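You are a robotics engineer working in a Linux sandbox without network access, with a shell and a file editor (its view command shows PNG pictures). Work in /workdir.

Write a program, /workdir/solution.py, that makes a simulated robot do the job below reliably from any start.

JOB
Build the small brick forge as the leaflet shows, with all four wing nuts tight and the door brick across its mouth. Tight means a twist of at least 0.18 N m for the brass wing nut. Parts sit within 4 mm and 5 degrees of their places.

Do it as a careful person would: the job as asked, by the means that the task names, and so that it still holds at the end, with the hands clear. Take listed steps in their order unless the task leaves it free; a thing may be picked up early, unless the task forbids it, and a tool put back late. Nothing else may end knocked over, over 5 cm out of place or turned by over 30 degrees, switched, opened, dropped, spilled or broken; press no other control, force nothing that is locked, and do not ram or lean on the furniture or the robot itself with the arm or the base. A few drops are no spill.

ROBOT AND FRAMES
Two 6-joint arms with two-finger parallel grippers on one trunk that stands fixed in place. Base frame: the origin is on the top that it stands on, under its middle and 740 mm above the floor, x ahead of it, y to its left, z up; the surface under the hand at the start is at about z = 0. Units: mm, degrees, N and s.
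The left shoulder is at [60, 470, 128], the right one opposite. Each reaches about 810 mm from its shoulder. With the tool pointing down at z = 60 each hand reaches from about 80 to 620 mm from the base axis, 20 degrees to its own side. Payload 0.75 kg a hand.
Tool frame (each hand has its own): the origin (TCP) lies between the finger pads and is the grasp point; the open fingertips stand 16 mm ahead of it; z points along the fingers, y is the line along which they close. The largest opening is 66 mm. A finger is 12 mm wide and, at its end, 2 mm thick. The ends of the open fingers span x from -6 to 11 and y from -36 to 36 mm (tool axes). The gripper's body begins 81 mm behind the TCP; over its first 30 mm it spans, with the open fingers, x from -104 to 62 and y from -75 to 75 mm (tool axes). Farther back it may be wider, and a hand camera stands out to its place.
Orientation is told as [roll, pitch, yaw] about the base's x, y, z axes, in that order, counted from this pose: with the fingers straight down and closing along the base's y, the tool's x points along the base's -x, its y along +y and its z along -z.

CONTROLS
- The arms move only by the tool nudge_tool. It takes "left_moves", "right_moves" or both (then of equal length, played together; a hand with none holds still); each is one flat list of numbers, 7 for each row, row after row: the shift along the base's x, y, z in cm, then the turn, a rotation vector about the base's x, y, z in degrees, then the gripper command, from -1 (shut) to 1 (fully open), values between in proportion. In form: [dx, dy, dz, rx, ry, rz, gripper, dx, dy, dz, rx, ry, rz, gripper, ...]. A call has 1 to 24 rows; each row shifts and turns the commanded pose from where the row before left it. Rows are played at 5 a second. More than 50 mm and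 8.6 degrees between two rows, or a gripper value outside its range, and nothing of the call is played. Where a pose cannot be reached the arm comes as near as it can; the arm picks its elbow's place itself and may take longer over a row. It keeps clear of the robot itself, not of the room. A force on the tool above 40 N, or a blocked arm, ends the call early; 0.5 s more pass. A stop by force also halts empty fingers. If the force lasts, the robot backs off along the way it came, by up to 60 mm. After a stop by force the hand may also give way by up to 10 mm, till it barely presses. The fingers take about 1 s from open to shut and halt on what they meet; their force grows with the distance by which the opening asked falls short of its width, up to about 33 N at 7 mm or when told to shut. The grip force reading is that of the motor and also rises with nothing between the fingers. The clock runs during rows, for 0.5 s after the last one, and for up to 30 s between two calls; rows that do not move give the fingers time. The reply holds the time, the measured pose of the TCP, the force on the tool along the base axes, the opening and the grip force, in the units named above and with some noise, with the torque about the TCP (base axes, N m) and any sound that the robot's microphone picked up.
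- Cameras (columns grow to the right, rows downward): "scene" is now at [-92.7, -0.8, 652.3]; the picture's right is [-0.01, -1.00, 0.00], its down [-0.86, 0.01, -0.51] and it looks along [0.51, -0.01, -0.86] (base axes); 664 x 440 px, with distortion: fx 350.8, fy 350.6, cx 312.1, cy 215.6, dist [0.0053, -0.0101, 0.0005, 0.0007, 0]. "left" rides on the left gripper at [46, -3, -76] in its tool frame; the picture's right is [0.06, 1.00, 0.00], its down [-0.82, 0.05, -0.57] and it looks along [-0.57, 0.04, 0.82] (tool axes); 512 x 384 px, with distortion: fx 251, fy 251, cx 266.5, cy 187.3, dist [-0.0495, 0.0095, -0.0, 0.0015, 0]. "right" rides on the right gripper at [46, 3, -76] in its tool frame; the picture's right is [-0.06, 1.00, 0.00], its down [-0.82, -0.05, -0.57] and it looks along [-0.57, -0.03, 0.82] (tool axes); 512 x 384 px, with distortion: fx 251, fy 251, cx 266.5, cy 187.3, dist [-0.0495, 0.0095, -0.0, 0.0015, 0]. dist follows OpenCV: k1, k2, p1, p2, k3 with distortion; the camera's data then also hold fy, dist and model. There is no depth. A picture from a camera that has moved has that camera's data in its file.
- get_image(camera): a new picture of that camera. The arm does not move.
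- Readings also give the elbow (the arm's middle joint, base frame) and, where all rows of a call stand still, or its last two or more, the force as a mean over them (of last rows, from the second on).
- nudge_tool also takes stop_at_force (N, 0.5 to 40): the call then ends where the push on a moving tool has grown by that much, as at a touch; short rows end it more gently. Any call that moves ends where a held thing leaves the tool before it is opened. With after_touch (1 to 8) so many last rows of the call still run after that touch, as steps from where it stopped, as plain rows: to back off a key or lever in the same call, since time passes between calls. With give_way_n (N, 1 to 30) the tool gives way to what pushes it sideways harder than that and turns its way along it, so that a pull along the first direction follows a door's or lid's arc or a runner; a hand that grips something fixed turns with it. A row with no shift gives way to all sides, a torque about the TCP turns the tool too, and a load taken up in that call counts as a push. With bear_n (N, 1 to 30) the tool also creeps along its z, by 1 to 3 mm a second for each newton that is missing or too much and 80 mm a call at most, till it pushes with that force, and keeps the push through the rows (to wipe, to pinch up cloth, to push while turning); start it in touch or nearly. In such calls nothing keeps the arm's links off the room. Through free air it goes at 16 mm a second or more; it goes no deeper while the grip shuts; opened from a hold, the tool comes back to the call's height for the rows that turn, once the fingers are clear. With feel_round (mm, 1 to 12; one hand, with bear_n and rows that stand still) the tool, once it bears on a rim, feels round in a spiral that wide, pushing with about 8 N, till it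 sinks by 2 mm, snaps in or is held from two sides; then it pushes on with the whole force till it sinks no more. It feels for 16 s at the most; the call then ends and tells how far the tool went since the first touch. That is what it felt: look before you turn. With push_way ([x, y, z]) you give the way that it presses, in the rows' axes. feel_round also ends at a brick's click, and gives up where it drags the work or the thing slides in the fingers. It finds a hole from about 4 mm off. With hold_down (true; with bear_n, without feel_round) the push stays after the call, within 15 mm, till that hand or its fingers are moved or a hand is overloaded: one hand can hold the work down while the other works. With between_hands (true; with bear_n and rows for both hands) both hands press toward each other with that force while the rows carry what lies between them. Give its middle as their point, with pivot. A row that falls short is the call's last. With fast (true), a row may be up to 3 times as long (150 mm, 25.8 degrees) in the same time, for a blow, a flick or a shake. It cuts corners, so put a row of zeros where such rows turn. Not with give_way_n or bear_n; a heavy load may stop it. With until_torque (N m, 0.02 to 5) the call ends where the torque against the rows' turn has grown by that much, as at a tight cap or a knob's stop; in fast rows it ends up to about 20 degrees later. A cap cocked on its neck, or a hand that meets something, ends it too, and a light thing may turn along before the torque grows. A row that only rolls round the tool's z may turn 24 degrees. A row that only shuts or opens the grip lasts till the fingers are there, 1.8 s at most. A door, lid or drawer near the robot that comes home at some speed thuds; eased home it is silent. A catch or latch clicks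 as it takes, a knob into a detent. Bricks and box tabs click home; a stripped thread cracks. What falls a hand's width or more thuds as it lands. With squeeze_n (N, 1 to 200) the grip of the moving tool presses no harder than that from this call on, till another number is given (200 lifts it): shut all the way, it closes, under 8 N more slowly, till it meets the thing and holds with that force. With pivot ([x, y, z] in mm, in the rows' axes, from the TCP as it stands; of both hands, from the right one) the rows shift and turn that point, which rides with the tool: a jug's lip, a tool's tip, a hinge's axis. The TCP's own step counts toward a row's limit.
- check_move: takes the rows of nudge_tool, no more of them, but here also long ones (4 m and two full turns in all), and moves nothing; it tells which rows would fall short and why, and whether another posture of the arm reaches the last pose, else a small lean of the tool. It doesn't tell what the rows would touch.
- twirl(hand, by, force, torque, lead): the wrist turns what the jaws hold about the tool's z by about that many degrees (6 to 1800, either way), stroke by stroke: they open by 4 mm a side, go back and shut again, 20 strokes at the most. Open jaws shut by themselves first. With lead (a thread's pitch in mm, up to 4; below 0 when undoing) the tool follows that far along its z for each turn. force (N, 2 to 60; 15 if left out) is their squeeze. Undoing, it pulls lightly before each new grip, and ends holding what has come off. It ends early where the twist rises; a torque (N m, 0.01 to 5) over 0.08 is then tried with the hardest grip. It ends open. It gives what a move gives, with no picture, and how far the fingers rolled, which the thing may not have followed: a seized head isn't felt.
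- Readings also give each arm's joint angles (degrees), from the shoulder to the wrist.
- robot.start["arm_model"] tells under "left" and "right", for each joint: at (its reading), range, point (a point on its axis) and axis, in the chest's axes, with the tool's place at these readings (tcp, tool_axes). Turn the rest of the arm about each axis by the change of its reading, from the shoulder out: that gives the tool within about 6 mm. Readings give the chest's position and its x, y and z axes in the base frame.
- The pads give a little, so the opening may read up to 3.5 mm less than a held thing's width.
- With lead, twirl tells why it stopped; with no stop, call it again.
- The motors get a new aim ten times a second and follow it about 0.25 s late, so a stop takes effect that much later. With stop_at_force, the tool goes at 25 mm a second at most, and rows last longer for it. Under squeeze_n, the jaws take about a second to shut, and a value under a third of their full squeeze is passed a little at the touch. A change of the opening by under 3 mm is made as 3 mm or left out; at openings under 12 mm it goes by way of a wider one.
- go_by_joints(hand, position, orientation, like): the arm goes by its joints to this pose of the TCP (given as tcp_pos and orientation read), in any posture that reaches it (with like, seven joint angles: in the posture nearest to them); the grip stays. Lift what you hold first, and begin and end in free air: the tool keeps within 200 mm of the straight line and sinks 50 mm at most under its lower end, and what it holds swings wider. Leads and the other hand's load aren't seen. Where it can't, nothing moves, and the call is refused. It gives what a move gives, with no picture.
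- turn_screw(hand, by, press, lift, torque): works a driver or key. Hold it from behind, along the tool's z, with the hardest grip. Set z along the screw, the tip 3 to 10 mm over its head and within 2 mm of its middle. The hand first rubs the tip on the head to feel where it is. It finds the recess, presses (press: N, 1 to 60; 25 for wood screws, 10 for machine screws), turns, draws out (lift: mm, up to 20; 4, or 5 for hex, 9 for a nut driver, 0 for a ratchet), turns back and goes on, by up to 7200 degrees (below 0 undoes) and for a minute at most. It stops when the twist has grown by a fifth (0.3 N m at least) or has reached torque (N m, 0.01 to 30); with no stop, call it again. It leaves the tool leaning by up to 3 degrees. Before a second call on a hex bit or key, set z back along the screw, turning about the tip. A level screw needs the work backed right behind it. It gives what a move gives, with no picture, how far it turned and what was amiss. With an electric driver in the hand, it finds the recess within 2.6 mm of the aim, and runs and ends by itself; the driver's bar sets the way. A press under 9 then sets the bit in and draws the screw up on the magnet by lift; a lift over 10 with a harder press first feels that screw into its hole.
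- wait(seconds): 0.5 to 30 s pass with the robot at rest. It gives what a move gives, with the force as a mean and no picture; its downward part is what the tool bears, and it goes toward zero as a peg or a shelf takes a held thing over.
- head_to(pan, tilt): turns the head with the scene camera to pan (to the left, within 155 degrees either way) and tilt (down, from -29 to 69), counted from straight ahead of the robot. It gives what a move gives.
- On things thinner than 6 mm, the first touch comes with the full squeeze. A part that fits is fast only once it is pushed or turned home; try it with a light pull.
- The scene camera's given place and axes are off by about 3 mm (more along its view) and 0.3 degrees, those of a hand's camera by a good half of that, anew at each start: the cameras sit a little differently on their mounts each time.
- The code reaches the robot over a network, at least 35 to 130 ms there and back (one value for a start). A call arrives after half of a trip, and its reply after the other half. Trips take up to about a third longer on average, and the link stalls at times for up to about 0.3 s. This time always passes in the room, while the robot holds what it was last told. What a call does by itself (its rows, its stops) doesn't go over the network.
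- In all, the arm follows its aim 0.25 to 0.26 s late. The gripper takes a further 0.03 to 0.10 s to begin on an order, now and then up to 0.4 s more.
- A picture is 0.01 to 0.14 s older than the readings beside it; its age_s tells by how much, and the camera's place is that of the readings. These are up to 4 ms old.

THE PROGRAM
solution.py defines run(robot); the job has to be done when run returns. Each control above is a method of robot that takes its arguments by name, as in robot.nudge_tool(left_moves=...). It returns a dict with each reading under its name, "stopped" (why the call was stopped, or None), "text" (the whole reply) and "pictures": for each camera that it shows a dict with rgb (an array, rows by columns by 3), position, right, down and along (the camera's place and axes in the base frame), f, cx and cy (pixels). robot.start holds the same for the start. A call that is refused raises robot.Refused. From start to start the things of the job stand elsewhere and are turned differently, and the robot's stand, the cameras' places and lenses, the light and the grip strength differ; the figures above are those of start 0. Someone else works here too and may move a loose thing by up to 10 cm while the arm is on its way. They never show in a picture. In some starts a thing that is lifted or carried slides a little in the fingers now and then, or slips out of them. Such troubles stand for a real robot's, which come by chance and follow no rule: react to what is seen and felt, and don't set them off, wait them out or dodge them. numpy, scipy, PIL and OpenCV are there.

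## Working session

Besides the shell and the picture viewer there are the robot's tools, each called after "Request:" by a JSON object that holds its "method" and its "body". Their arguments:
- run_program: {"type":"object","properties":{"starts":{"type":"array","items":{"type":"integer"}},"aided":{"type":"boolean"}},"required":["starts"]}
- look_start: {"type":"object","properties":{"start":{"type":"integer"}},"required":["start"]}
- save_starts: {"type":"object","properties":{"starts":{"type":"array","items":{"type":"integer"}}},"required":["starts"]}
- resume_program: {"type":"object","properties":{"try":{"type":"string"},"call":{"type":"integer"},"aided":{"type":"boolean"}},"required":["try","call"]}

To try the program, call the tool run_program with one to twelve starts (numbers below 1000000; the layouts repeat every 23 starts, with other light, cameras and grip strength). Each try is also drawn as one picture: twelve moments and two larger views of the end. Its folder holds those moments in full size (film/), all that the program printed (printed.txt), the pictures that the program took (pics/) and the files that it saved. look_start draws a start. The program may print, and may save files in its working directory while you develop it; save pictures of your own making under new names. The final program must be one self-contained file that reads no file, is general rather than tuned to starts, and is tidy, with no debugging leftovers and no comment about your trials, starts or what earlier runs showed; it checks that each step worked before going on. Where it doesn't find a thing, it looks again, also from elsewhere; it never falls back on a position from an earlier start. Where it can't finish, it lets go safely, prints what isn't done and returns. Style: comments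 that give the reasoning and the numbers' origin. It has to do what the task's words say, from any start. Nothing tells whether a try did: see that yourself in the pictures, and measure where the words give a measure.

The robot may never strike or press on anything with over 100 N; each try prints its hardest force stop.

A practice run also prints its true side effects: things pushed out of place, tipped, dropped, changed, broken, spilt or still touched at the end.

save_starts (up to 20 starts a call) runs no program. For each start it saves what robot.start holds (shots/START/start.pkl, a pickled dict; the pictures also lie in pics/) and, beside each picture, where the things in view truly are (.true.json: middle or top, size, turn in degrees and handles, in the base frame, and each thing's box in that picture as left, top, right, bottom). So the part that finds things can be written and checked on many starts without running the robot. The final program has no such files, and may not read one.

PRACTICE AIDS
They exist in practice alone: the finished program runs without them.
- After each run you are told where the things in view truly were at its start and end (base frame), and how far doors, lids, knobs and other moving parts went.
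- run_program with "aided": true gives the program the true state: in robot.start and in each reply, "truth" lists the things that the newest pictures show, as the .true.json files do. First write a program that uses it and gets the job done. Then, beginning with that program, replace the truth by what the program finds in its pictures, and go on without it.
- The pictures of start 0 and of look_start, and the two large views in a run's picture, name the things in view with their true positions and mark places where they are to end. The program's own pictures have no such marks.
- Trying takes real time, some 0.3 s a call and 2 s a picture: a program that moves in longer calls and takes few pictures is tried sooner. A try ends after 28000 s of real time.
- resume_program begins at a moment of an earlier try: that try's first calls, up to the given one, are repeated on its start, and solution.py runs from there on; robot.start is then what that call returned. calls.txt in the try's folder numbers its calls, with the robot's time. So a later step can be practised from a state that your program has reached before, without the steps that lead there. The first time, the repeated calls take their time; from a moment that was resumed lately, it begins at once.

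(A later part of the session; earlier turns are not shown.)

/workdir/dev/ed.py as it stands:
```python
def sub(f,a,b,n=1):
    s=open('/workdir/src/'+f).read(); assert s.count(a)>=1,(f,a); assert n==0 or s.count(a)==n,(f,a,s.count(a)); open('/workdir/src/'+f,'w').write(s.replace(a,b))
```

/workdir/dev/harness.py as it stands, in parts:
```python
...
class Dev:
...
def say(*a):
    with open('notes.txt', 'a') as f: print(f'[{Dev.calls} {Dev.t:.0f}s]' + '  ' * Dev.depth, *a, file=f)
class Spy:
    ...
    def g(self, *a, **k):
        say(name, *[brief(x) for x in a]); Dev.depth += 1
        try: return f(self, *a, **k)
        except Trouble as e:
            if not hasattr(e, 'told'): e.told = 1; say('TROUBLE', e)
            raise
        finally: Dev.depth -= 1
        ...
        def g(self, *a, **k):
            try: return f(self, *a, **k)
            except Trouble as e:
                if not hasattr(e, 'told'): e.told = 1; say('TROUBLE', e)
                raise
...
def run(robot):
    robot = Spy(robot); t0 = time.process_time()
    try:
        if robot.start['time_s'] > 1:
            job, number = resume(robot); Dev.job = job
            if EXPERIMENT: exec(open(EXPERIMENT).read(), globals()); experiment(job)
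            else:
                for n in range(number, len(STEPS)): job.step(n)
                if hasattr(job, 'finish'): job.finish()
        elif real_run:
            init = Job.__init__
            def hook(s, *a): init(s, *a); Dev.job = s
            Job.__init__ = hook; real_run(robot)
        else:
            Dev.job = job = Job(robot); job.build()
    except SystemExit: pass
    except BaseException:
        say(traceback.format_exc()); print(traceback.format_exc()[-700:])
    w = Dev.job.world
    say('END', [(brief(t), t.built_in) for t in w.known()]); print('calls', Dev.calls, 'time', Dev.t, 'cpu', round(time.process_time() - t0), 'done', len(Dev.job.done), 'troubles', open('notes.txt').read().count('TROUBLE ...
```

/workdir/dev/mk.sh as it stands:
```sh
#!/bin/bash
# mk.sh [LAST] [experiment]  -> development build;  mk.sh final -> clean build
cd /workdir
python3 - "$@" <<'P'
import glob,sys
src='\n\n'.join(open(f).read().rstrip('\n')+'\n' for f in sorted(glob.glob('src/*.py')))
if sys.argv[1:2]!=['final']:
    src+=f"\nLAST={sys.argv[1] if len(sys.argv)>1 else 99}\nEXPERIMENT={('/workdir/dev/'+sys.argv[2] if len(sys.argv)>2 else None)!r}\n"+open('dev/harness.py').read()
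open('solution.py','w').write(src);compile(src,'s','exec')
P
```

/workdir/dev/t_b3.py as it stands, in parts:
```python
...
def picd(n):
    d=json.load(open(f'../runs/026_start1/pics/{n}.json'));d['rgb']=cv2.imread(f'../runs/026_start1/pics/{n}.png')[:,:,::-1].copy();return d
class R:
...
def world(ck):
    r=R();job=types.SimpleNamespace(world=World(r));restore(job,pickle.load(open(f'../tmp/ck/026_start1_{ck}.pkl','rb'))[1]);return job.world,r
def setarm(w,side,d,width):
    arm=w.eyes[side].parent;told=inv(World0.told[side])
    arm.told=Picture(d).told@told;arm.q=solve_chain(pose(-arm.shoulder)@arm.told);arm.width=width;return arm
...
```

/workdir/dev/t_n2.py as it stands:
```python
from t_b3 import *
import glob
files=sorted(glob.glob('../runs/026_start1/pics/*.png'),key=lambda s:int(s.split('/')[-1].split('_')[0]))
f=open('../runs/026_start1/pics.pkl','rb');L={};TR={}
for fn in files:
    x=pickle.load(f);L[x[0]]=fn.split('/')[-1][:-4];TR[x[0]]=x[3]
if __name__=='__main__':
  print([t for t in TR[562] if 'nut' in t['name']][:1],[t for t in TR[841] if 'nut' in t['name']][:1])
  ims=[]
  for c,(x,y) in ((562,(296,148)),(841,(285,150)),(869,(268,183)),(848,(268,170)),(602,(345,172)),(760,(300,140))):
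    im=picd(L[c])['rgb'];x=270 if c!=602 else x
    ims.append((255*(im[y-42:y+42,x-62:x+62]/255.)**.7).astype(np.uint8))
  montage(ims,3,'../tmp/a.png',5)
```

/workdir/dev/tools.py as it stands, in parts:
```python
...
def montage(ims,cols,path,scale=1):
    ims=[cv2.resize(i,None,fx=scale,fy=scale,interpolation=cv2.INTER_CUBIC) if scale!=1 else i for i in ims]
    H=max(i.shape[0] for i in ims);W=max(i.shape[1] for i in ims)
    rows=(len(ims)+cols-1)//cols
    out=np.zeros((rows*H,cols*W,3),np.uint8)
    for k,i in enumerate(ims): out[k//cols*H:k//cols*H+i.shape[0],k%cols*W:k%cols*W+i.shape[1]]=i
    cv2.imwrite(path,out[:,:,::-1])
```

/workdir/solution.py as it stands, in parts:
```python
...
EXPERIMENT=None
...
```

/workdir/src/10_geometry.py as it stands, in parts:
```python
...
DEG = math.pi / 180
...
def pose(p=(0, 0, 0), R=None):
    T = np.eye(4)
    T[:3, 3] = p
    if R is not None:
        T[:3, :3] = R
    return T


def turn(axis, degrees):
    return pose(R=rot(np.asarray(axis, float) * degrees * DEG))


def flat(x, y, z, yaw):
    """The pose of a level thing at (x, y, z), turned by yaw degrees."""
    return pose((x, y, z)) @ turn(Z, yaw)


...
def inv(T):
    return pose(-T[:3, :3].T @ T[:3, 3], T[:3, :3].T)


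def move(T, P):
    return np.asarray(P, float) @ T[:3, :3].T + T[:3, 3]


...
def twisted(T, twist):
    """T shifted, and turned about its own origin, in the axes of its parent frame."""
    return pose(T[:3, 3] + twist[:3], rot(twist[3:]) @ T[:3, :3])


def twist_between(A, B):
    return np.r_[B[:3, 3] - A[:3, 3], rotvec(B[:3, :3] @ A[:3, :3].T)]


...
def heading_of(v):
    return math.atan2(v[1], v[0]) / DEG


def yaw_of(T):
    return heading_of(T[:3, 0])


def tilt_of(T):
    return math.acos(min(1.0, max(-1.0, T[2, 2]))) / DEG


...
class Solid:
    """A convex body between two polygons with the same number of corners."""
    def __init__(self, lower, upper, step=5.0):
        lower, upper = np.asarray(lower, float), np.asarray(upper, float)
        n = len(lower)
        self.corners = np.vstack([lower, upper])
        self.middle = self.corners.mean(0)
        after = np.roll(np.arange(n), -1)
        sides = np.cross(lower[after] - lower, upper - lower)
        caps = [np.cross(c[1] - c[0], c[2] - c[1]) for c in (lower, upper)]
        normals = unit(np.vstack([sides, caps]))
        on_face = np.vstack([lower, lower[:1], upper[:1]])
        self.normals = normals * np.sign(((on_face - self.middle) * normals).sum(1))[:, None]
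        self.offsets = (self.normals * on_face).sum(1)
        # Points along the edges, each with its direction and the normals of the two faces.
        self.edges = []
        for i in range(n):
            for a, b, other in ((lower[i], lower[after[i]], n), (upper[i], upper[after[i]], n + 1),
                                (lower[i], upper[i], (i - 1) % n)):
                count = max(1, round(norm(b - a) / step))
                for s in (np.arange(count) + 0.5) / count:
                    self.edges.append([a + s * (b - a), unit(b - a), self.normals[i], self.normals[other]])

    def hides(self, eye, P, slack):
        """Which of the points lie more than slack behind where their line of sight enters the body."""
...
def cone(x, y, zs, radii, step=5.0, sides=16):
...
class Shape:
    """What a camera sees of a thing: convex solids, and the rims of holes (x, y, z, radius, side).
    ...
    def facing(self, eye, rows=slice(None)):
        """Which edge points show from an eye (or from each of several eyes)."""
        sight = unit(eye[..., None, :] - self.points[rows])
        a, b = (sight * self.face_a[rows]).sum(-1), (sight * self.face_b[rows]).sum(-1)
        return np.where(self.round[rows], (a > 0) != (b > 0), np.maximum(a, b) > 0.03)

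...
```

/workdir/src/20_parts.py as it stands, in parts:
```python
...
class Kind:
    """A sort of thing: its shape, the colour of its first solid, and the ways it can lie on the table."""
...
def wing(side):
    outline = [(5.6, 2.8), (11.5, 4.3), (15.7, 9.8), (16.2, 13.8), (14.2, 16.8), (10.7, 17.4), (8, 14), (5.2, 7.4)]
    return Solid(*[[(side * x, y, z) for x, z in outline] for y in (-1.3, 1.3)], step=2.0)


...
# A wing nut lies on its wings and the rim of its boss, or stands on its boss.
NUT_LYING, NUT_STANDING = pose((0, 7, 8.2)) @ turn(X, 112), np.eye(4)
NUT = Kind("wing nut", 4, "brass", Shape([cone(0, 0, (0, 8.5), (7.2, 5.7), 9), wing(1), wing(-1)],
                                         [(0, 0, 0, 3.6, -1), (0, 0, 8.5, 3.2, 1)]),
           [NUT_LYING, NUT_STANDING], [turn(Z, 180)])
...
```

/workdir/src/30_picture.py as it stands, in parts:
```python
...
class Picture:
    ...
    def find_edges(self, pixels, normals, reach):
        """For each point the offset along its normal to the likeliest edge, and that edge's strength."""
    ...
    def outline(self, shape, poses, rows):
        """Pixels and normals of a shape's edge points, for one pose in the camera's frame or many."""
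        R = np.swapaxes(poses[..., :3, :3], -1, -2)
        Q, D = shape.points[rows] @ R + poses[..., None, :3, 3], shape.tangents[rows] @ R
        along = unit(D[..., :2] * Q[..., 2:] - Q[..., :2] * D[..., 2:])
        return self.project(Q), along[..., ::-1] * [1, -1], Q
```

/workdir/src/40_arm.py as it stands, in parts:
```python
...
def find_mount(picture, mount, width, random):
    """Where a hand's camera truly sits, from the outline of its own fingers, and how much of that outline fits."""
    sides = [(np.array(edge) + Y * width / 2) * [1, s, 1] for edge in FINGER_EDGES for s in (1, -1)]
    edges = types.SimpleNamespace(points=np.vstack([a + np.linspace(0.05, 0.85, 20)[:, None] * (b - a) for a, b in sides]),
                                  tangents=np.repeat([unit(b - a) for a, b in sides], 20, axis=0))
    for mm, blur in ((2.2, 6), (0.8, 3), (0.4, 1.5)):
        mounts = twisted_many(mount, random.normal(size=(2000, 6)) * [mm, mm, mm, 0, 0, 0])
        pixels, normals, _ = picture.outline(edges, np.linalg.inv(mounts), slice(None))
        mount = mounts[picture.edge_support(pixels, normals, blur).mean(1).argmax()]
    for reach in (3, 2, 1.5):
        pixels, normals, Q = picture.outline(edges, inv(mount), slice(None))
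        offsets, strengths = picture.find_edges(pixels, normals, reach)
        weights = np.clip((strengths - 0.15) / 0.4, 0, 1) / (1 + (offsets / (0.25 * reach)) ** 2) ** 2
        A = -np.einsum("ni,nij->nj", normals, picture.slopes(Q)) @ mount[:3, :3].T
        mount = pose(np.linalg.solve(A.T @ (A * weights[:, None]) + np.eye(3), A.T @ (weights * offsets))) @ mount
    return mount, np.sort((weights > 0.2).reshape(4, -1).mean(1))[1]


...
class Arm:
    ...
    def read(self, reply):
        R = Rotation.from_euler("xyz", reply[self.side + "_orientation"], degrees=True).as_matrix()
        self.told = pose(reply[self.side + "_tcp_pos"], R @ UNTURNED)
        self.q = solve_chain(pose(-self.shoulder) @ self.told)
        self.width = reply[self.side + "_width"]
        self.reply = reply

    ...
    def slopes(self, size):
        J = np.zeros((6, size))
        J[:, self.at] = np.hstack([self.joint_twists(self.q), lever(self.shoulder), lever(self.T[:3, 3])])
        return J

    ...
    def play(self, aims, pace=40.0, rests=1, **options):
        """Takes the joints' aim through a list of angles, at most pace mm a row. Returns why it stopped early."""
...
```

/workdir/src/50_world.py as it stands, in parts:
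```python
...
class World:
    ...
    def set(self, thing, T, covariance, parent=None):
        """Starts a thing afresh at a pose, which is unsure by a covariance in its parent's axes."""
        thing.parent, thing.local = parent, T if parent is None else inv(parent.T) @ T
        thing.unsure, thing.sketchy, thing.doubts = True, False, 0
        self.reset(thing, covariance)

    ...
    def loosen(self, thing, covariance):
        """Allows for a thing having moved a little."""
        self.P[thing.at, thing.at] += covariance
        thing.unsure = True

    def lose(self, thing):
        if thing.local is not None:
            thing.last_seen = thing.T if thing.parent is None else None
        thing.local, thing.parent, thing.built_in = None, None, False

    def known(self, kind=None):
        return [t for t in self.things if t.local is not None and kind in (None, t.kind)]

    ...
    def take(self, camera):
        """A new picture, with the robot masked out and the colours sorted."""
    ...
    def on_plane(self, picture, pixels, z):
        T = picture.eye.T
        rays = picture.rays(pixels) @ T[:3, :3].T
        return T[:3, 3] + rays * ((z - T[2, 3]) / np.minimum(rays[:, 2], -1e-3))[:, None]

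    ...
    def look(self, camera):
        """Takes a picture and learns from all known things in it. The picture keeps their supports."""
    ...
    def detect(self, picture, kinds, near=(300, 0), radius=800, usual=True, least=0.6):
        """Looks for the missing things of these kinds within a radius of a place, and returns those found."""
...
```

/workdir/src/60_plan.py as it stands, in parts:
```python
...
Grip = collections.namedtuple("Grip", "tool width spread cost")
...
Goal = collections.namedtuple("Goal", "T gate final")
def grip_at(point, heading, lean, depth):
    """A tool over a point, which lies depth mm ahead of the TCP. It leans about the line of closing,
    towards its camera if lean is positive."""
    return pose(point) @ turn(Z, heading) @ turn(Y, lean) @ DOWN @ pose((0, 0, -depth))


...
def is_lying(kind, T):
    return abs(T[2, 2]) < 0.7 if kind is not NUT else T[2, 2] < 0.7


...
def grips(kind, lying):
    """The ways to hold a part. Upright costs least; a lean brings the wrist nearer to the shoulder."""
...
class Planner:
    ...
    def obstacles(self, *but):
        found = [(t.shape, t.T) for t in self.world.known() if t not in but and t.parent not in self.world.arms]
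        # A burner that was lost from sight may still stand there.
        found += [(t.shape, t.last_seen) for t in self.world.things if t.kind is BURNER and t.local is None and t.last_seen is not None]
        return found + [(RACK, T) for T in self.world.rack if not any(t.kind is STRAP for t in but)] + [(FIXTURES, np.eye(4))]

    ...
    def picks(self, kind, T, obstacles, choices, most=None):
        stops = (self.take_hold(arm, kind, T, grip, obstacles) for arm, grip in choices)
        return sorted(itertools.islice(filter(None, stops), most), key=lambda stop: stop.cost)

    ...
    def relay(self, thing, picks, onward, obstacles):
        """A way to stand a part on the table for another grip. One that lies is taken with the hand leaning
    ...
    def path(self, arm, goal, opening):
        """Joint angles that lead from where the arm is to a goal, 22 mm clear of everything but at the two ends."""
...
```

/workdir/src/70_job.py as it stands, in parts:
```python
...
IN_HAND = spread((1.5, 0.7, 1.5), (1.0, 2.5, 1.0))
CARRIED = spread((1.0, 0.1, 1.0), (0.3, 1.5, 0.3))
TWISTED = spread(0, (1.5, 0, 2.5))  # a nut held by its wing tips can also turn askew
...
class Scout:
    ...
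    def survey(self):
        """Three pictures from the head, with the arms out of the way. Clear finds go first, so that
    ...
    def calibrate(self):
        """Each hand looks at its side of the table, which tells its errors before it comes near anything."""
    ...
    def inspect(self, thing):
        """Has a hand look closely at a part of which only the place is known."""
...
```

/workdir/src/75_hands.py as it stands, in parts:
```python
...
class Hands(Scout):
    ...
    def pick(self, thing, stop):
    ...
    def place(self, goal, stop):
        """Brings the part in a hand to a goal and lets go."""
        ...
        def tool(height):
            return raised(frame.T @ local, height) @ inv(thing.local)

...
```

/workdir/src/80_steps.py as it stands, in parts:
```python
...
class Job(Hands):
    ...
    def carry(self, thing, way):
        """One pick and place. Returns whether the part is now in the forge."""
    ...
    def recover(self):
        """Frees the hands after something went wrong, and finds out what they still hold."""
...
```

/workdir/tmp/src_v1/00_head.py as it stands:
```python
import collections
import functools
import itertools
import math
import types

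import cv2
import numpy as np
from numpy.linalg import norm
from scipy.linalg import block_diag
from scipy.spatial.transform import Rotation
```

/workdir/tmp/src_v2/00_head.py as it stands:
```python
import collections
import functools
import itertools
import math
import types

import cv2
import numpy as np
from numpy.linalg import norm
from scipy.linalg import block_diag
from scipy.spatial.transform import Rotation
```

View /workdir/tmp/a.png

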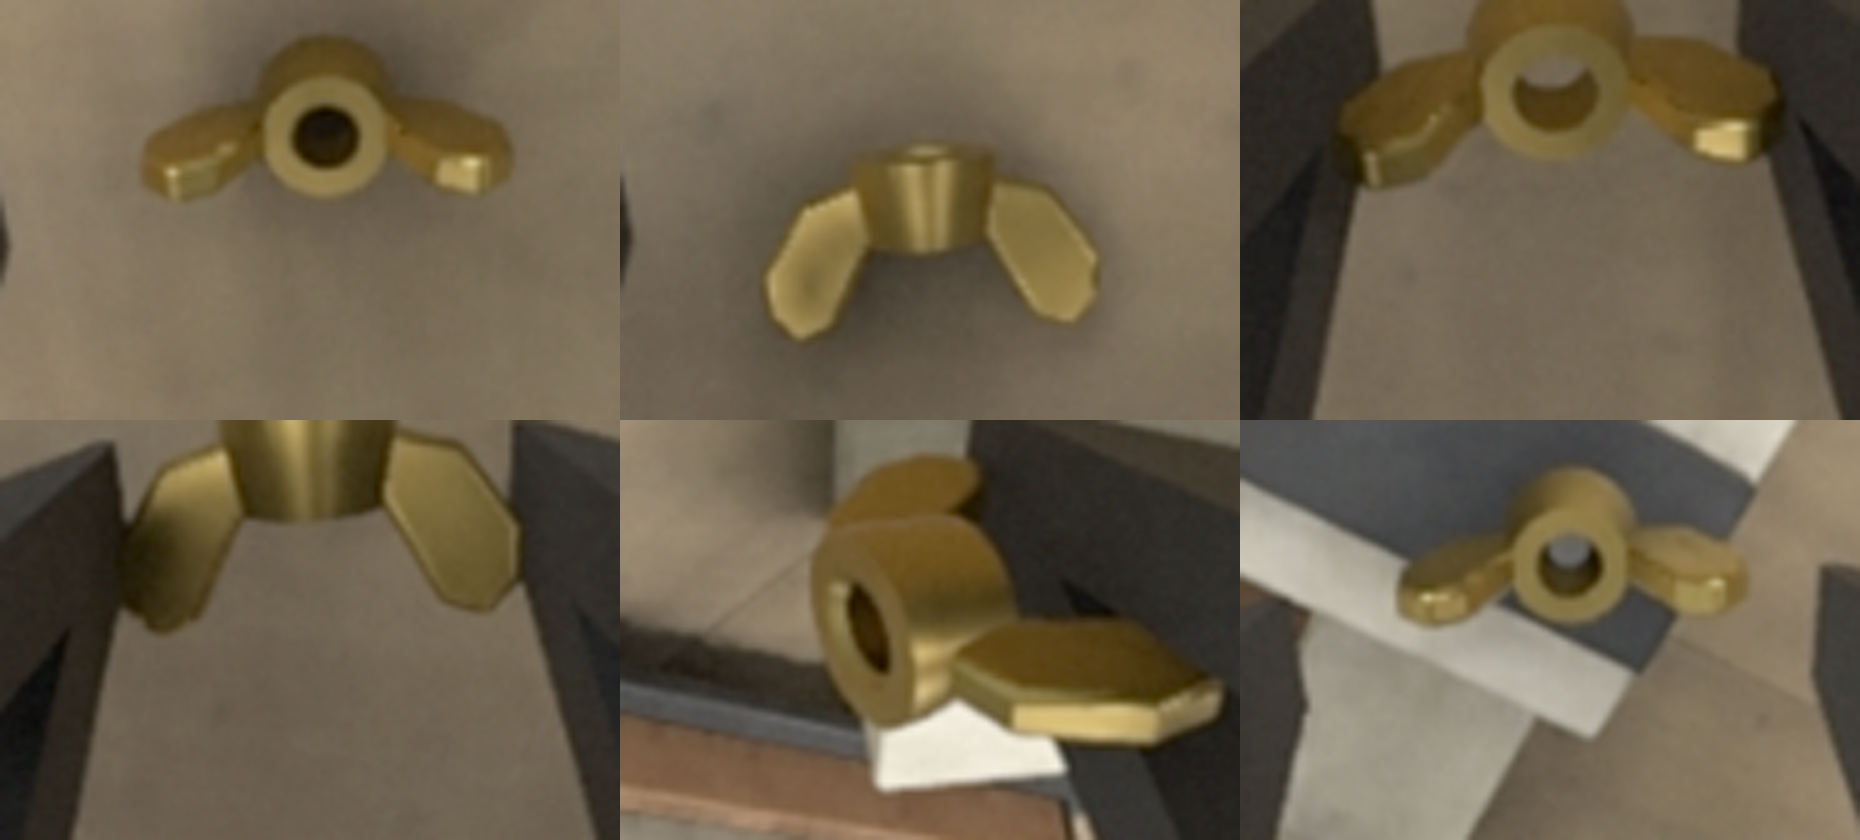

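```bash
cd /workdir/dev; cat > t_n3.py <<'E'
from t_n2 import *
import re
from scipy.optimize import least_squares
# gather close pictures with a nut pose from the notes' overlays: detect on table / in hand
views=[]
for c in (560,562,612,739,741,836,839,841,857,860,862,736):
    w,r=world(469)
    for t in w.known(NUT):
        if not t.built_in: w.lose(t)
    r.d=picd(L[c]);arm=setarm(w,'right',r.d,52 if c not in (612,836,857,736) else 66);p=w.take('right')
    spot=w.on_plane(p,np.array([[266,150.]]),5)[0];f=w.detect(p,[NUT],spot,50,usual=False)
    if f: views.append((c,p,inv(p.eye.T)@f[0].T,p.eye.T))
for c in (747,752,869,874,568,848):
    w,r=world(469);nut=[t for t in w.things if t.kind is NUT][-1];g=grips(NUT,False)[0] if c!=848 else [g for g in grips(NUT,True) if abs(g.cost-38/40)<1e-6][0]
    r.d=picd(L[c]);arm=setarm(w,'right',r.d,30);w.set(nut,arm.T@inv(g.tool),IN_HAND,arm);arm.load=nut;arm.grip=g
    for _ in range(3): w.loosen(nut,CARRIED+TWISTED);p=w.look('right')
    print(c,p.supports[nut]);views.append((c,p,inv(p.eye.T)@nut.T,None,arm.T if 0 else w.eyes['right'].local,g))
src=open('../src/10_geometry.py').read().replace('count = max(1, round(norm(b - a) / step))','count = 3 if n == 8 else 1')
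G={};exec(open('../src/00_head.py').read()+src,G)
def shape(v):
    rb,rt,h,r0,r1,t=v[:6];o=v[6:].reshape(8,2)
    wing=lambda s:G['Solid'](*[[(s*x,y,z) for x,z in o] for y in (-t,t)])
    return G['Shape']([G['cone'](0,0,(0,h),(rb,rt),sides=32),wing(1),wing(-1)],[(0,0,0,r0,-1),(0,0,h,r1,1)])
v0=np.r_[7.2,5.7,8.5,3.6,3.2,1.3,np.ravel([(5.6, 2.8), (11.5, 4.3), (15.7, 9.8), (16.2, 13.8), (14.2, 16.8), (10.7, 17.4), (8, 14), (5.2, 7.4)])]
v=v0.copy();C=[x[2] for x in views]
def vis(sh,T):
    eye=inv(T)[:3,3];rows=np.flatnonzero(sh.facing(eye));hid=np.zeros(len(rows),bool)
    for s in sh.solids: hid|=s.hides(eye,sh.points[rows],0.3)
    return rows[~hid]
for it in range(10):
    sh=shape(v);n=len(v);N=n+6*len(C);A=[];b=[];dP=[(shape(v+1e-3*e).points-sh.points)/1e-3 for e in np.eye(n)];res=[]
    for k,(x,T) in enumerate(zip(views,C)):
        p=x[1];rows=vis(sh,T);uv,nn,Q=p.outline(sh,T,rows);reach=2.5 if it<4 else 1.5;o,st=p.find_edges(uv,nn,reach)
        wt=np.sqrt(np.clip((st-.15)/.5,0,1))/(1+(o/(.35*reach))**2)/.4;pull=np.einsum('ni,nij->nj',nn,p.slopes(Q))
        J=np.zeros((len(rows),N));J[:,:n]=np.array([((d[rows]@T[:3,:3].T)*pull).sum(1) for d in dP]).T
        J[:,n+6*k:n+6*k+6]=np.c_[pull,np.cross(Q-T[:3,3],pull)];A.append(J*wt[:,None]);b.append(o*wt);res.append((np.abs(o)<.7)&(st>.2))
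        if x[3] is not None and abs((x[3]@T)[2,2])>.9:  # standing on the table
            W=x[3]@T;R=x[3][:3,:3];J=np.zeros((3,N));J[0,n+6*k:n+6*k+3]=R[2]/1.0;J[1:,n+6*k+3:n+6*k+6]=R[:2]/(.5*DEG)
            A.append(J);b.append(np.r_[-W[2,3]/1.0,np.cross(W[:3,2],Z)[:2]/(.5*DEG)])
    J=np.zeros((n,N));J[:,:n]=np.eye(n)/.8;A.append(J);b.append((v0-v)/.8)
    A.append(np.c_[np.zeros((N-n,n)),np.diag(np.tile([.3,.3,.3,5,5,5],len(C)))]);b.append(np.zeros(N-n))
    s=np.linalg.lstsq(np.vstack(A),np.concatenate(b),rcond=None)[0];v=v+s[:n];C=[twisted(T,s[n+6*k:n+6*k+6]) for k,T in enumerate(C)]
    print(it,np.concatenate(res).mean().round(3),end='; ')
print();print(v[:6],v[6:].reshape(8,2).round(1).tolist());ims=[];sh=shape(v)
for x,T in zip(views,C):
    if x[3] is not None: W=x[3]@T;print(x[0],'z',W[2,3].round(1),'tilt',round(tilt_of(W),1),'low',move(W,sh.corners)[:,2].min().round(1))
    else: print(x[0],twist_between(inv(x[5].tool),x[4]@T)/[1,1,1,DEG,DEG,DEG])
    p=x[1];rows=vis(sh,T);uv,_,_=p.outline(sh,T,rows);x0,y0=(uv.mean(0)-[55,38]).astype(int);k=4
    im=cv2.resize((255*(p.rgb[y0:y0+76,x0:x0+110]/255.)**.7).astype(np.uint8),None,fx=k,fy=k,interpolation=cv2.INTER_CUBIC)
    for u in uv: cv2.circle(im,tuple(np.round(((u-[x0,y0]+.5)*k-.5)*16).astype(int)),16,(255,0,0),-1,cv2.LINE_AA,4)
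    ims.append(im)
montage([ims[i] for i in (1,4,7,10,-6,-4,-2,-1)],4,'../tmp/a.png')
E
python3 t_n3.py
```

```text
747 0.8736842105263158
752 0.8617021276595744
869 0.9247311827956989
874 0.8723404255319149
568 0.8865979381443299
848 0.8870967741935484
0 0.657; 1 0.763; 2 0.797; 3 0.802; 4 0.822; 5 0.824; 6 0.829; 7 0.821; 8 0.821; 9 0.818; 
[6.95 5.93 8.47 4.22 3.13 1.63] [[5.7, 2.6], [11.6, 4.2], [15.8, 9.9], [16.5, 14.6], [14.0, 17.5], [9.8, 16.1], [8.7, 13.7], [5.5, 7.2]]
560 z -0.0 tilt 0.1 low -0.1
562 z 0.4 tilt 0.1 low 0.3
612 z 7.8 tilt 111.6 low -0.9
739 z 0.0 tilt 0.2 low -0.0
741 z 0.2 tilt 0.2 low 0.2
836 z 6.9 tilt 110.1 low -1.6
839 z 6.9 tilt 110.0 low -1.6
841 z 8.2 tilt 111.4 low -0.4
857 z 0.1 tilt 0.3 low 0.0
860 z -0.4 tilt 0.2 low -0.4
862 z -0.1 tilt 0.2 low -0.1
736 z 0.1 tilt 0.1 low 0.0
747 [-0.33  0.13 -2.67 -0.73 -0.34  0.01]
752 [ 0.01  0.29 -2.99 -1.72  0.95 -0.6 ]
869 [ 0.17 -0.53 -2.62  2.22  0.79 -0.89]
874 [ 0.64 -0.42 -3.38  1.61  1.32 -0.79]
568 [ 0.12 -1.62 -1.22  6.2   1.    0.41]
848 [ 0.7  -0.04  0.7  -2.7  -0.18 -1.47]
```

View /workdir/tmp/a.png

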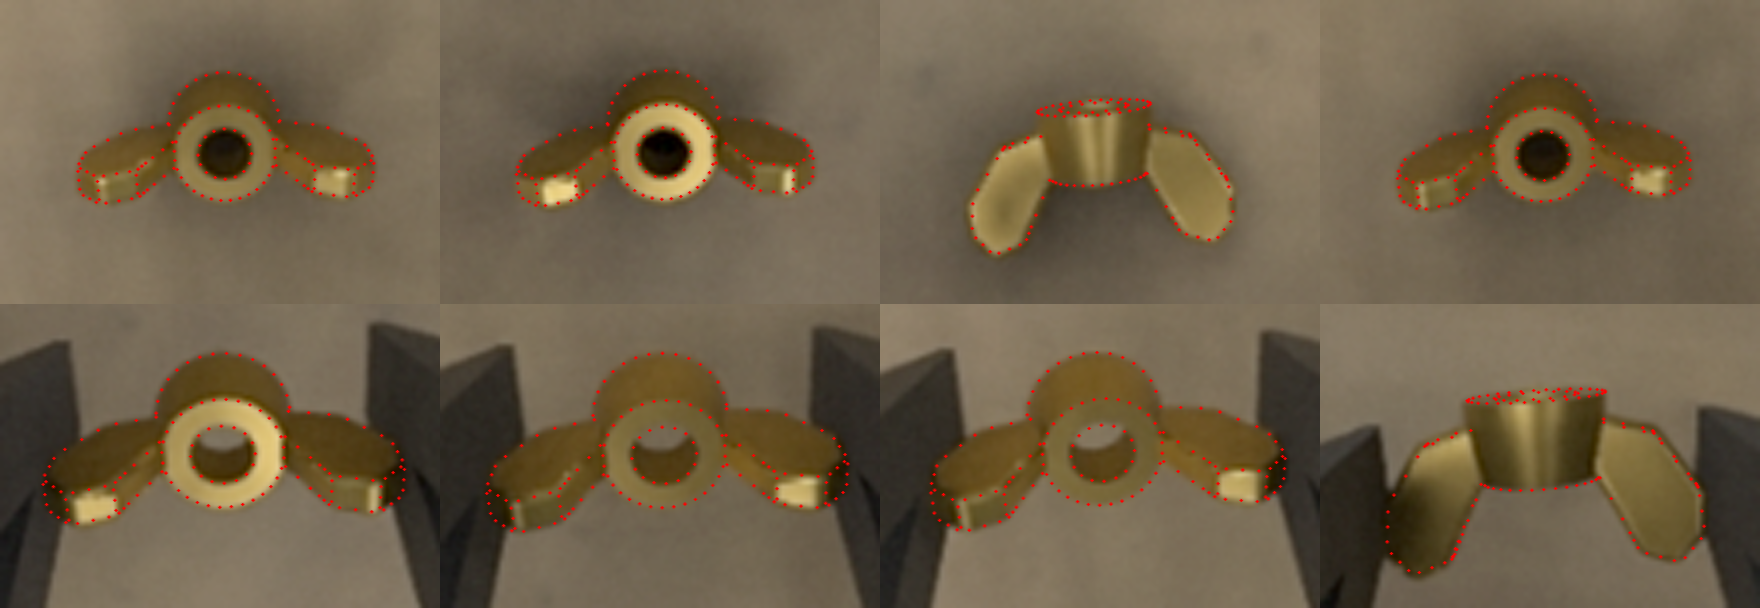

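```bash
cd /workdir; python3 - <<'E'
import sys; sys.path.insert(0,'dev')
from ed import sub
sub('20_parts.py','''    outline = [(5.6, 2.8), (11.5, 4.3), (15.7, 9.8), (16.2, 13.8), (14.2, 16.8), (10.7, 17.4), (8, 14), (5.2, 7.4)]
    return Solid(*[[(side * x, y, z) for x, z in outline] for y in (-1.3, 1.3)], step=2.0)''','''    outline = [(5.6, 2.5), (11.6, 4.1), (15.9, 9.9), (16.5, 14.6), (14, 17.6), (10, 16.3), (5.4, 7.2)]
    return Solid(*[[(side * x, y, z) for x, z in outline] for y in (-1.6, 1.6)], step=2.0)''')
sub('20_parts.py','''NUT_LYING, NUT_STANDING = pose((0, 7, 8.2)) @ turn(X, 112), np.eye(4)
NUT = Kind("wing nut", 4, "brass", Shape([cone(0, 0, (0, 8.5), (7.2, 5.7), 9), wing(1), wing(-1)],
                                         [(0, 0, 0, 3.6, -1), (0, 0, 8.5, 3.2, 1)]),''','''NUT_LYING, NUT_STANDING = pose((0, 7, 8.3)) @ turn(X, 112), np.eye(4)
NUT = Kind("wing nut", 4, "brass", Shape([cone(0, 0, (0, 8.5), (7, 5.9), 9), wing(1), wing(-1)],
                                         [(0, 0, 0, 3.6, -1), (0, 0, 8.5, 3.15, 1)]),''')
s=open('dev/harness.py').read()
s=s.replace("        elif real_run:","        elif EXPERIMENT:\n            Dev.job = job = Job(robot); exec(open(EXPERIMENT).read(), globals()); experiment(job)\n        elif real_run:")
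open('dev/harness.py','w').write(s)
E
cat > dev/x4.py <<'E'
def experiment(job):
    w=job.world;job.survey();job.calibrate()
    nut=min(w.known(NUT),key=lambda t:norm(t.T[:2,3]-[350,-400]));spot=nut.T[:3,3].copy()
    def standing():
        for _ in range(8):
            try:
                nut=min(w.known(NUT),key=lambda t:norm(t.T[:2,3]-spot[:2]))
                if nut.sketchy: job.inspect(nut);continue
                if not is_lying(NUT,nut.T): return nut
                ob=job.plan.obstacles(nut);now=job.plan.picks(NUT,nut.T,ob,[(a,g) for g in grips(NUT,True) for a in w.arms],30)
                way=job.plan.relay(nut,now,[],ob);job.carry(nut,way);spot[:]=way[2].T[:3,3]
            except Trouble: job.recover()
    k=int(os.getcwd().split('start')[-1]);trials=[(d,s) for _ in range(2) for d in (3,6.5,9.5,12.5) for s in (200,16)]
    for depth,sq in trials[k%4*2:]+trials[:k%4*2]:
        nut=standing();T=nut.T;spot[:]=T[:3,3];ob=job.plan.obstacles(nut)
        gs=[Grip(grip_at((0,0,12),h,0,depth),32.4,32.4,0) for h in (90,-90)]
        st=job.plan.picks(NUT,T,ob,[(a,g) for g in gs for a in w.arms])
        if not st: say('no pick');continue
        st=st[0];arm=st.arm
        if depth==3: st=st._replace(grip=st.grip._replace(tool=grip_at((0,0,12),heading_of(st.grip.tool[:3,0]),0,5)))
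        arm.play([],rests=1,squeeze_n=sq)
        try: job.pick(nut,st)
        except Trouble as e:
            if not arm.load: job.recover();continue
        for _ in range(2): p=job.look(arm)
        t=twist_between(inv(st.grip.tool),nut.local)/[1,1,1,DEG,DEG,DEG]
        print('depth',depth,'sq',sq,'w',arm.width,'F',arm.reply[arm.side+'_grasp_force'],t.round(1),round(p.supports.get(nut,0),2),flush=True)
        goal=Goal(flat(*T[:2,3],0,yaw_of(T)),8,False)
        job.place(goal,st._replace(opening=41))
E
echo 420 > dev/CAP; dev/mk.sh 99 x4.py
```

```text
(no output)
```

Request:
{"method": "run_program", "body": {"starts": [1,2,3,4]}}

```text
start 1: the program ran to its end; ended at 339 s after 278 calls; force stops 0; side effects: none; picture: runs/027_start1/film.png
truly, at the start (base frame, mm): forge base middle [313.0, -90.0, 74.0], turned -90.0 degrees; wall brick middle [292.0, 51.0, 16.0], turned -84.0 degrees; wall brick middle [173.0, 172.0, 16.0], turned -100.0 degrees; wall brick middle [128.0, -27.0, 16.0], turned -153.0 degrees; wall brick middle [293.0, 355.0, 16.0], turned 126.0 degrees; short brick middle [492.0, 8.0, 16.0], turned 36.0 degrees; roof brick middle [62.0, -184.0, 16.0], turned -156.0 degrees; clamp strap middle [265.0, -434.0, 15.0], turned -8.0 degrees; short brick middle [485.0, 214.0, 16.0], turned -145.0 degrees; roof brick middle [585.0, -432.0, 16.0], turned -19.0 degrees; clamp strap middle [257.0, -490.0, 15.0], turned -8.0 degrees; burner brick middle [368.0, -300.0, 28.0], turned -141.0 degrees; gas burner middle [421.0, 131.0, 74.0], turned -130.0 degrees; door brick middle [497.0, -162.0, 37.0], turned 90.0 degrees; brass wing nut middle [397.0, -540.0, 5.0], turned 104.0 degrees; brass wing nut middle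 [407.0, -640.0, 5.0], turned -79.0 degrees
truly, at the end (base frame, mm): forge base middle [313.0, -90.0, 74.0], turned -90.0 degrees; wall brick middle [292.0, 51.0, 16.0], turned -84.0 degrees; wall brick middle [173.0, 172.0, 16.0], turned -100.0 degrees; wall brick middle [128.0, -27.0, 16.0], turned -153.0 degrees; wall brick middle [293.0, 355.0, 16.0], turned 126.0 degrees; short brick middle [492.0, 8.0, 16.0], turned 36.0 degrees; roof brick middle [62.0, -184.0, 16.0], turned -156.0 degrees; clamp strap middle [265.0, -434.0, 15.0], turned -8.0 degrees; short brick middle [485.0, 214.0, 16.0], turned -145.0 degrees; roof brick middle [585.0, -432.0, 16.0], turned -19.0 degrees; clamp strap middle [257.0, -490.0, 15.0], turned -8.0 degrees; burner brick middle [368.0, -300.0, 28.0], turned -141.0 degrees; gas burner middle [421.0, 131.0, 74.0], turned -130.0 degrees; door brick middle [497.0, -162.0, 37.0], turned 90.0 degrees; brass wing nut middle [397.0, -540.0, 5.0], turned 104.0 degrees; brass wing nut middle [407.0, -640.0, 5.0], turned -79.0 degrees
depth 6.5 sq 200 w 30.0 F 32.6 [ 0.4  0.  -2.9 -0.1  0.4 -0.2] 0.93
depth 6.5 sq 16 w 30.3 F 14.9 [-0.2 -0.3 -2.3  1.   0.2 -0.1] 0.96
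depth 9.5 sq 200 w 31.8 F 33.4 [ 0.9 -0.1 -0.6  0.2  0.3 -0. ] 0.94
depth 9.5 sq 16 w 32.2 F 14.1 [-0.1  0.1 -1.9 -1.   0.   0.1] 0.95
depth 12.5 sq 200 w 31.8 F 32.6 [-0.2 -0.2 -0.3  0.6 -0.2 -0. ] 0.94
depth 12.5 sq 16 w 32.2 F 15.3 [ 0.6 -0.1 -0.3  0.2  1.  -0.1] 0.94
depth 6.5 sq 200 w 30.0 F 32.8 [-0.1 -0.5 -2.5  1.9 -0.3 -0.4] 0.95
depth 6.5 sq 16 w 30.3 F 15.4 [ 0.4 -0.1 -2.6  0.1  0.5 -0.3] 0.96
depth 9.5 sq 200 w 31.8 F 33.3 [ 0.3  0.2 -2.  -1.7  0.2 -0.1] 0.97
depth 9.5 sq 16 w 32.2 F 14.0 [ 0.8 -0.1 -0.4  0.3  0.5 -0.1] 0.95
depth 12.5 sq 200 w 31.8 F 33.2 [ 0.2 -0.2 -0.5  0.5  0.1 -0.3] 0.94
depth 12.5 sq 16 w 32.2 F 14.4 [ 0.9 -0.1 -0.1 -0.   0.4 -0. ] 0.94
calls 278 time 338.8 cpu 39 done 0 troubles 0

start 2: the program ran to its end; ended at 312 s after 258 calls; force stops 0; side effects: none; picture: runs/027_start2/film.png
truly, at the start (base frame, mm): forge base middle [409.0, 55.0, 74.0], turned 101.0 degrees; wall brick middle [287.0, 225.0, 16.0], turned -89.0 degrees; wall brick middle [199.0, 344.0, 16.0], turned 134.0 degrees; wall brick middle [291.0, 521.0, 16.0], turned 21.0 degrees; wall brick middle [497.0, 581.0, 16.0], turned -96.0 degrees; short brick middle [351.0, 298.0, 16.0], turned 158.0 degrees; roof brick middle [179.0, 99.0, 16.0], turned -63.0 degrees; clamp strap middle [304.0, -320.0, 15.0], turned -3.0 degrees; short brick middle [524.0, 385.0, 16.0], turned -10.0 degrees; roof brick middle [225.0, -102.0, 16.0], turned -99.0 degrees; clamp strap middle [301.0, -376.0, 15.0], turned -3.0 degrees; burner brick middle [591.0, -316.0, 28.0], turned -146.0 degrees; gas burner middle [436.0, 406.0, 74.0], turned 171.0 degrees; door brick middle [518.0, 247.0, 37.0], turned -102.0 degrees; brass wing nut middle [524.0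, -190.0, 5.0], turned 59.0 degrees; brass wing nut middle [476.0, -241.0, 5.0], turned 56.0 degrees
truly, at the end (base frame, mm): forge base middle [409.0, 55.0, 74.0], turned 101.0 degrees; wall brick middle [287.0, 225.0, 16.0], turned -89.0 degrees; wall brick middle [199.0, 344.0, 16.0], turned 134.0 degrees; wall brick middle [291.0, 521.0, 16.0], turned 21.0 degrees; wall brick middle [497.0, 581.0, 16.0], turned -96.0 degrees; short brick middle [351.0, 298.0, 16.0], turned 158.0 degrees; roof brick middle [179.0, 99.0, 16.0], turned -63.0 degrees; clamp strap middle [304.0, -320.0, 15.0], turned -3.0 degrees; short brick middle [524.0, 385.0, 16.0], turned -10.0 degrees; roof brick middle [225.0, -102.0, 16.0], turned -99.0 degrees; clamp strap middle [301.0, -376.0, 15.0], turned -3.0 degrees; burner brick middle [591.0, -316.0, 28.0], turned -146.0 degrees; gas burner middle [436.0, 406.0, 74.0], turned 171.0 degrees; door brick middle [518.0, 247.0, 37.0], turned -102.0 degrees; brass wing nut middle [524.0, -190.0, 5.0], turned 59.0 degrees; brass wing nut middle [476.0, -241.0, 5.0], turned 56.0 degrees
depth 9.5 sq 200 w 31.9 F 33.2 [-0.   0.1 -1.5  0.3  1.3  0.7] 0.96
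depth 9.5 sq 16 w 32.2 F 14.2 [ 0.9 -0.  -1.8  0.7  1.3  0.4] 0.99
depth 12.5 sq 200 w 31.9 F 32.7 [ 0.7 -0.1 -0.3  1.3 -0.1  0.4] 0.99
depth 12.5 sq 16 w 32.2 F 14.0 [-0.3 -0.1 -0.3  1.6  0.6  0.2] 0.98
depth 6.5 sq 200 w 29.9 F 33.3 [ 1.5  0.  -3.   1.2  1.   0.8] 0.96
depth 6.5 sq 16 w 30.3 F 15.1 [ 0.5 -0.2 -2.6  1.6  1.   0.6] 0.97
depth 9.5 sq 200 w 31.9 F 33.0 [-0.3  0.3 -2.3 -0.6  0.5  0.6] 0.94
depth 9.5 sq 16 w 32.2 F 15.7 [ 0.8  0.1 -1.2  0.2  0.8  0.4] 0.98
depth 12.5 sq 200 w 31.9 F 33.1 [-1.4  0.1  0.6  0.6  0.   0.3] 0.96
depth 12.5 sq 16 w 32.2 F 13.9 [ 0.7 -0.1 -0.1  1.6  0.   0.4] 1.0
depth 6.5 sq 200 w 30.4 F 33.1 [ 0.5  1.2 -2.  -3.7 -0.2  0.7] 0.93
depth 6.5 sq 16 w 30.9 F 16.6 [-0.5  1.  -1.6 -3.1  0.7  0.9] 0.95
calls 258 time 312.1 cpu 36 done 0 troubles 0

start 3: the program ran to its end; ended at 315 s after 261 calls; force stops 0; side effects: none; picture: runs/027_start3/film.png
truly, at the start (base frame, mm): forge base middle [331.0, 3.0, 74.0], turned -88.0 degrees; wall brick middle [287.0, 154.0, 16.0], turned -85.0 degrees; wall brick middle [168.0, 72.0, 16.0], turned 176.0 degrees; wall brick middle [428.0, 248.0, 16.0], turned 92.0 degrees; wall brick middle [302.0, 517.0, 16.0], turned -46.0 degrees; short brick middle [515.0, 373.0, 16.0], turned 110.0 degrees; roof brick middle [364.0, -464.0, 16.0], turned 12.0 degrees; clamp strap middle [234.0, -327.0, 15.0], turned -10.0 degrees; short brick middle [177.0, 293.0, 16.0], turned -179.0 degrees; roof brick middle [111.0, -158.0, 16.0], turned -81.0 degrees; clamp strap middle [225.0, -383.0, 15.0], turned -10.0 degrees; burner brick middle [474.0, -202.0, 28.0], turned 99.0 degrees; gas burner middle [280.0, 229.0, 74.0], turned 66.0 degrees; door brick middle [497.0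, 63.0, 37.0], turned 85.0 degrees; brass wing nut middle [485.0, -87.0, 5.0], turned 83.0 degrees; brass wing nut middle [599.0, -404.0, 5.0], turned 83.0 degrees
truly, at the end (base frame, mm): forge base middle [331.0, 3.0, 74.0], turned -88.0 degrees; wall brick middle [287.0, 154.0, 16.0], turned -85.0 degrees; wall brick middle [168.0, 72.0, 16.0], turned 176.0 degrees; wall brick middle [428.0, 248.0, 16.0], turned 92.0 degrees; wall brick middle [302.0, 517.0, 16.0], turned -46.0 degrees; short brick middle [515.0, 373.0, 16.0], turned 110.0 degrees; roof brick middle [364.0, -464.0, 16.0], turned 12.0 degrees; clamp strap middle [234.0, -327.0, 15.0], turned -10.0 degrees; short brick middle [177.0, 293.0, 16.0], turned -179.0 degrees; roof brick middle [111.0, -158.0, 16.0], turned -81.0 degrees; clamp strap middle [225.0, -383.0, 15.0], turned -10.0 degrees; burner brick middle [474.0, -202.0, 28.0], turned 99.0 degrees; gas burner middle [280.0, 229.0, 74.0], turned 66.0 degrees; door brick middle [497.0, 63.0, 37.0], turned 85.0 degrees; brass wing nut middle [485.0, -87.0, 5.0], turned 83.0 degrees; brass wing nut middle [599.0, -404.0, 5.0], turned 83.0 degrees
depth 12.5 sq 200 w 31.8 F 32.7 [-0.1 -0.3 -1.1 -1.   0.9 -0.9] 0.94
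depth 12.5 sq 16 w 32.2 F 15.4 [ 0.1 -0.2 -1.4 -1.4  1.3 -0.9] 0.95
depth 6.5 sq 200 w 29.8 F 33.0 [-0.6 -0.4 -2.3 -0.  -0.1 -0.8] 0.96
depth 6.5 sq 16 w 30.2 F 15.0 [-0.2  0.2 -2.8 -2.5  0.7 -0.7] 0.95
depth 9.5 sq 200 w 31.8 F 32.8 [-0.7 -0.3 -0.4  0.6 -0.4 -0.2] 0.98
depth 9.5 sq 16 w 32.2 F 14.0 [-0.1 -0.2 -1.3 -0.5 -0.2 -0.2] 0.94
depth 12.5 sq 200 w 31.8 F 33.2 [-0.1 -0.3 -0.3  0.4  0.7  0.4] 0.91
depth 12.5 sq 16 w 32.2 F 15.3 [-0.7 -0.2 -1.  -1.2  1.2 -0.7] 0.95
depth 6.5 sq 200 w 29.9 F 33.2 [-0.8 -0.2 -2.4 -0.5  0.5 -0.4] 0.94
depth 6.5 sq 16 w 30.4 F 16.4 [ 0.2  0.  -2.2 -1.3  0.4 -0.6] 0.92
depth 9.5 sq 200 w 31.8 F 32.7 [-0.4 -0.2  0.6 -0.   0.3 -0.5] 0.95
depth 9.5 sq 16 w 32.1 F 16.3 [ 0.7  0.  -1.7 -1.1 -0.1 -0.5] 0.96
calls 261 time 315.3 cpu 37 done 0 troubles 0

start 4: the program ran to its end; ended at 299 s after 263 calls; force stops 0; side effects: none; picture: runs/027_start4/film.png
truly, at the start (base frame, mm): forge base middle [299.0, -126.0, 74.0], turned -89.0 degrees; wall brick middle [342.0, 63.0, 16.0], turned -155.0 degrees; wall brick middle [100.0, -18.0, 16.0], turned 10.0 degrees; wall brick middle [159.0, 186.0, 16.0], turned -70.0 degrees; wall brick middle [379.0, 210.0, 16.0], turned -63.0 degrees; short brick middle [473.0, -100.0, 16.0], turned 114.0 degrees; roof brick middle [35.0, -202.0, 16.0], turned -139.0 degrees; clamp strap middle [349.0, -490.0, 15.0], turned -20.0 degrees; short brick middle [200.0, 331.0, 16.0], turned 13.0 degrees; roof brick middle [302.0, -351.0, 16.0], turned -23.0 degrees; clamp strap middle [330.0, -543.0, 15.0], turned -20.0 degrees; burner brick middle [517.0, -368.0, 28.0], turned -91.0 degrees; gas burner middle [560.0, 287.0, 74.0], turned 26.0 degrees; door brick middle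 [422.0, 435.0, 37.0], turned 130.0 degrees; brass wing nut middle [181.0, -527.0, 5.0], turned 60.0 degrees; brass wing nut middle [462.0, -176.0, 5.0], turned 24.0 degrees
truly, at the end (base frame, mm): forge base middle [299.0, -126.0, 74.0], turned -89.0 degrees; wall brick middle [342.0, 63.0, 16.0], turned -155.0 degrees; wall brick middle [100.0, -18.0, 16.0], turned 10.0 degrees; wall brick middle [159.0, 186.0, 16.0], turned -70.0 degrees; wall brick middle [379.0, 210.0, 16.0], turned -63.0 degrees; short brick middle [473.0, -100.0, 16.0], turned 114.0 degrees; roof brick middle [35.0, -202.0, 16.0], turned -139.0 degrees; clamp strap middle [349.0, -490.0, 15.0], turned -20.0 degrees; short brick middle [200.0, 331.0, 16.0], turned 13.0 degrees; roof brick middle [302.0, -351.0, 16.0], turned -23.0 degrees; clamp strap middle [330.0, -543.0, 15.0], turned -20.0 degrees; burner brick middle [517.0, -368.0, 28.0], turned -91.0 degrees; gas burner middle [560.0, 287.0, 74.0], turned 26.0 degrees; door brick middle [422.0, 435.0, 37.0], turned 130.0 degrees; brass wing nut middle [189.0, -270.0, 9.0], turned 88.0 degrees; brass wing nut middle [462.0, -176.0, 5.0], turned 24.0 degrees
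depth 6.5 sq 200 w 30.0 F 33.1 [-0.3  0.3 -2.  -2.7 -0.7  0.7] 0.95
depth 6.5 sq 16 w 30.5 F 14.7 [-0.5 -0.3 -1.5 -0.  -0.6 -0.3] 0.95
depth 9.5 sq 200 w 31.9 F 32.2 [-1.1 -0.2 -1.2 -0.7 -1.  -0.1] 0.95
depth 9.5 sq 16 w 32.1 F 13.8 [ 1.  -0.3 -2.3 -0.   0.1 -0.1] 0.96
depth 12.5 sq 200 w 31.9 F 33.0 [-0.6 -0.1 -1.  -0.9 -0.6 -0.1] 0.96
depth 12.5 sq 16 w 32.1 F 15.3 [ 0.3 -0.1 -1.4 -0.5 -0.5  0.2] 0.94
depth 6.5 sq 200 w 30.0 F 33.0 [ 0.7 -0.4 -1.   1.2 -0.7  0.1] 0.94
depth 6.5 sq 16 w 30.5 F 15.7 [ 0.7 -0.1 -1.1  0.  -0.8  0.1] 0.96
depth 9.5 sq 200 w 31.9 F 32.7 [-0.1 -0.1 -1.9 -0.2 -0.3  0.7] 0.98
depth 9.5 sq 16 w 31.1 F 15.3 [-0.2  1.1 -3.6 -4.5 -1.1 -0.3] 0.92
depth 12.5 sq 200 w 31.9 F 32.6 [ 0.5 -0.1 -1.1 -0.9 -0.5 -0.1] 0.96
depth 12.5 sq 16 w 32.1 F 13.8 [ 0.8 -0.1 -3.3 -0.4 -0.3  0. ] 0.96
calls 263 time 298.7 cpu 34 done 0 troubles 0
```

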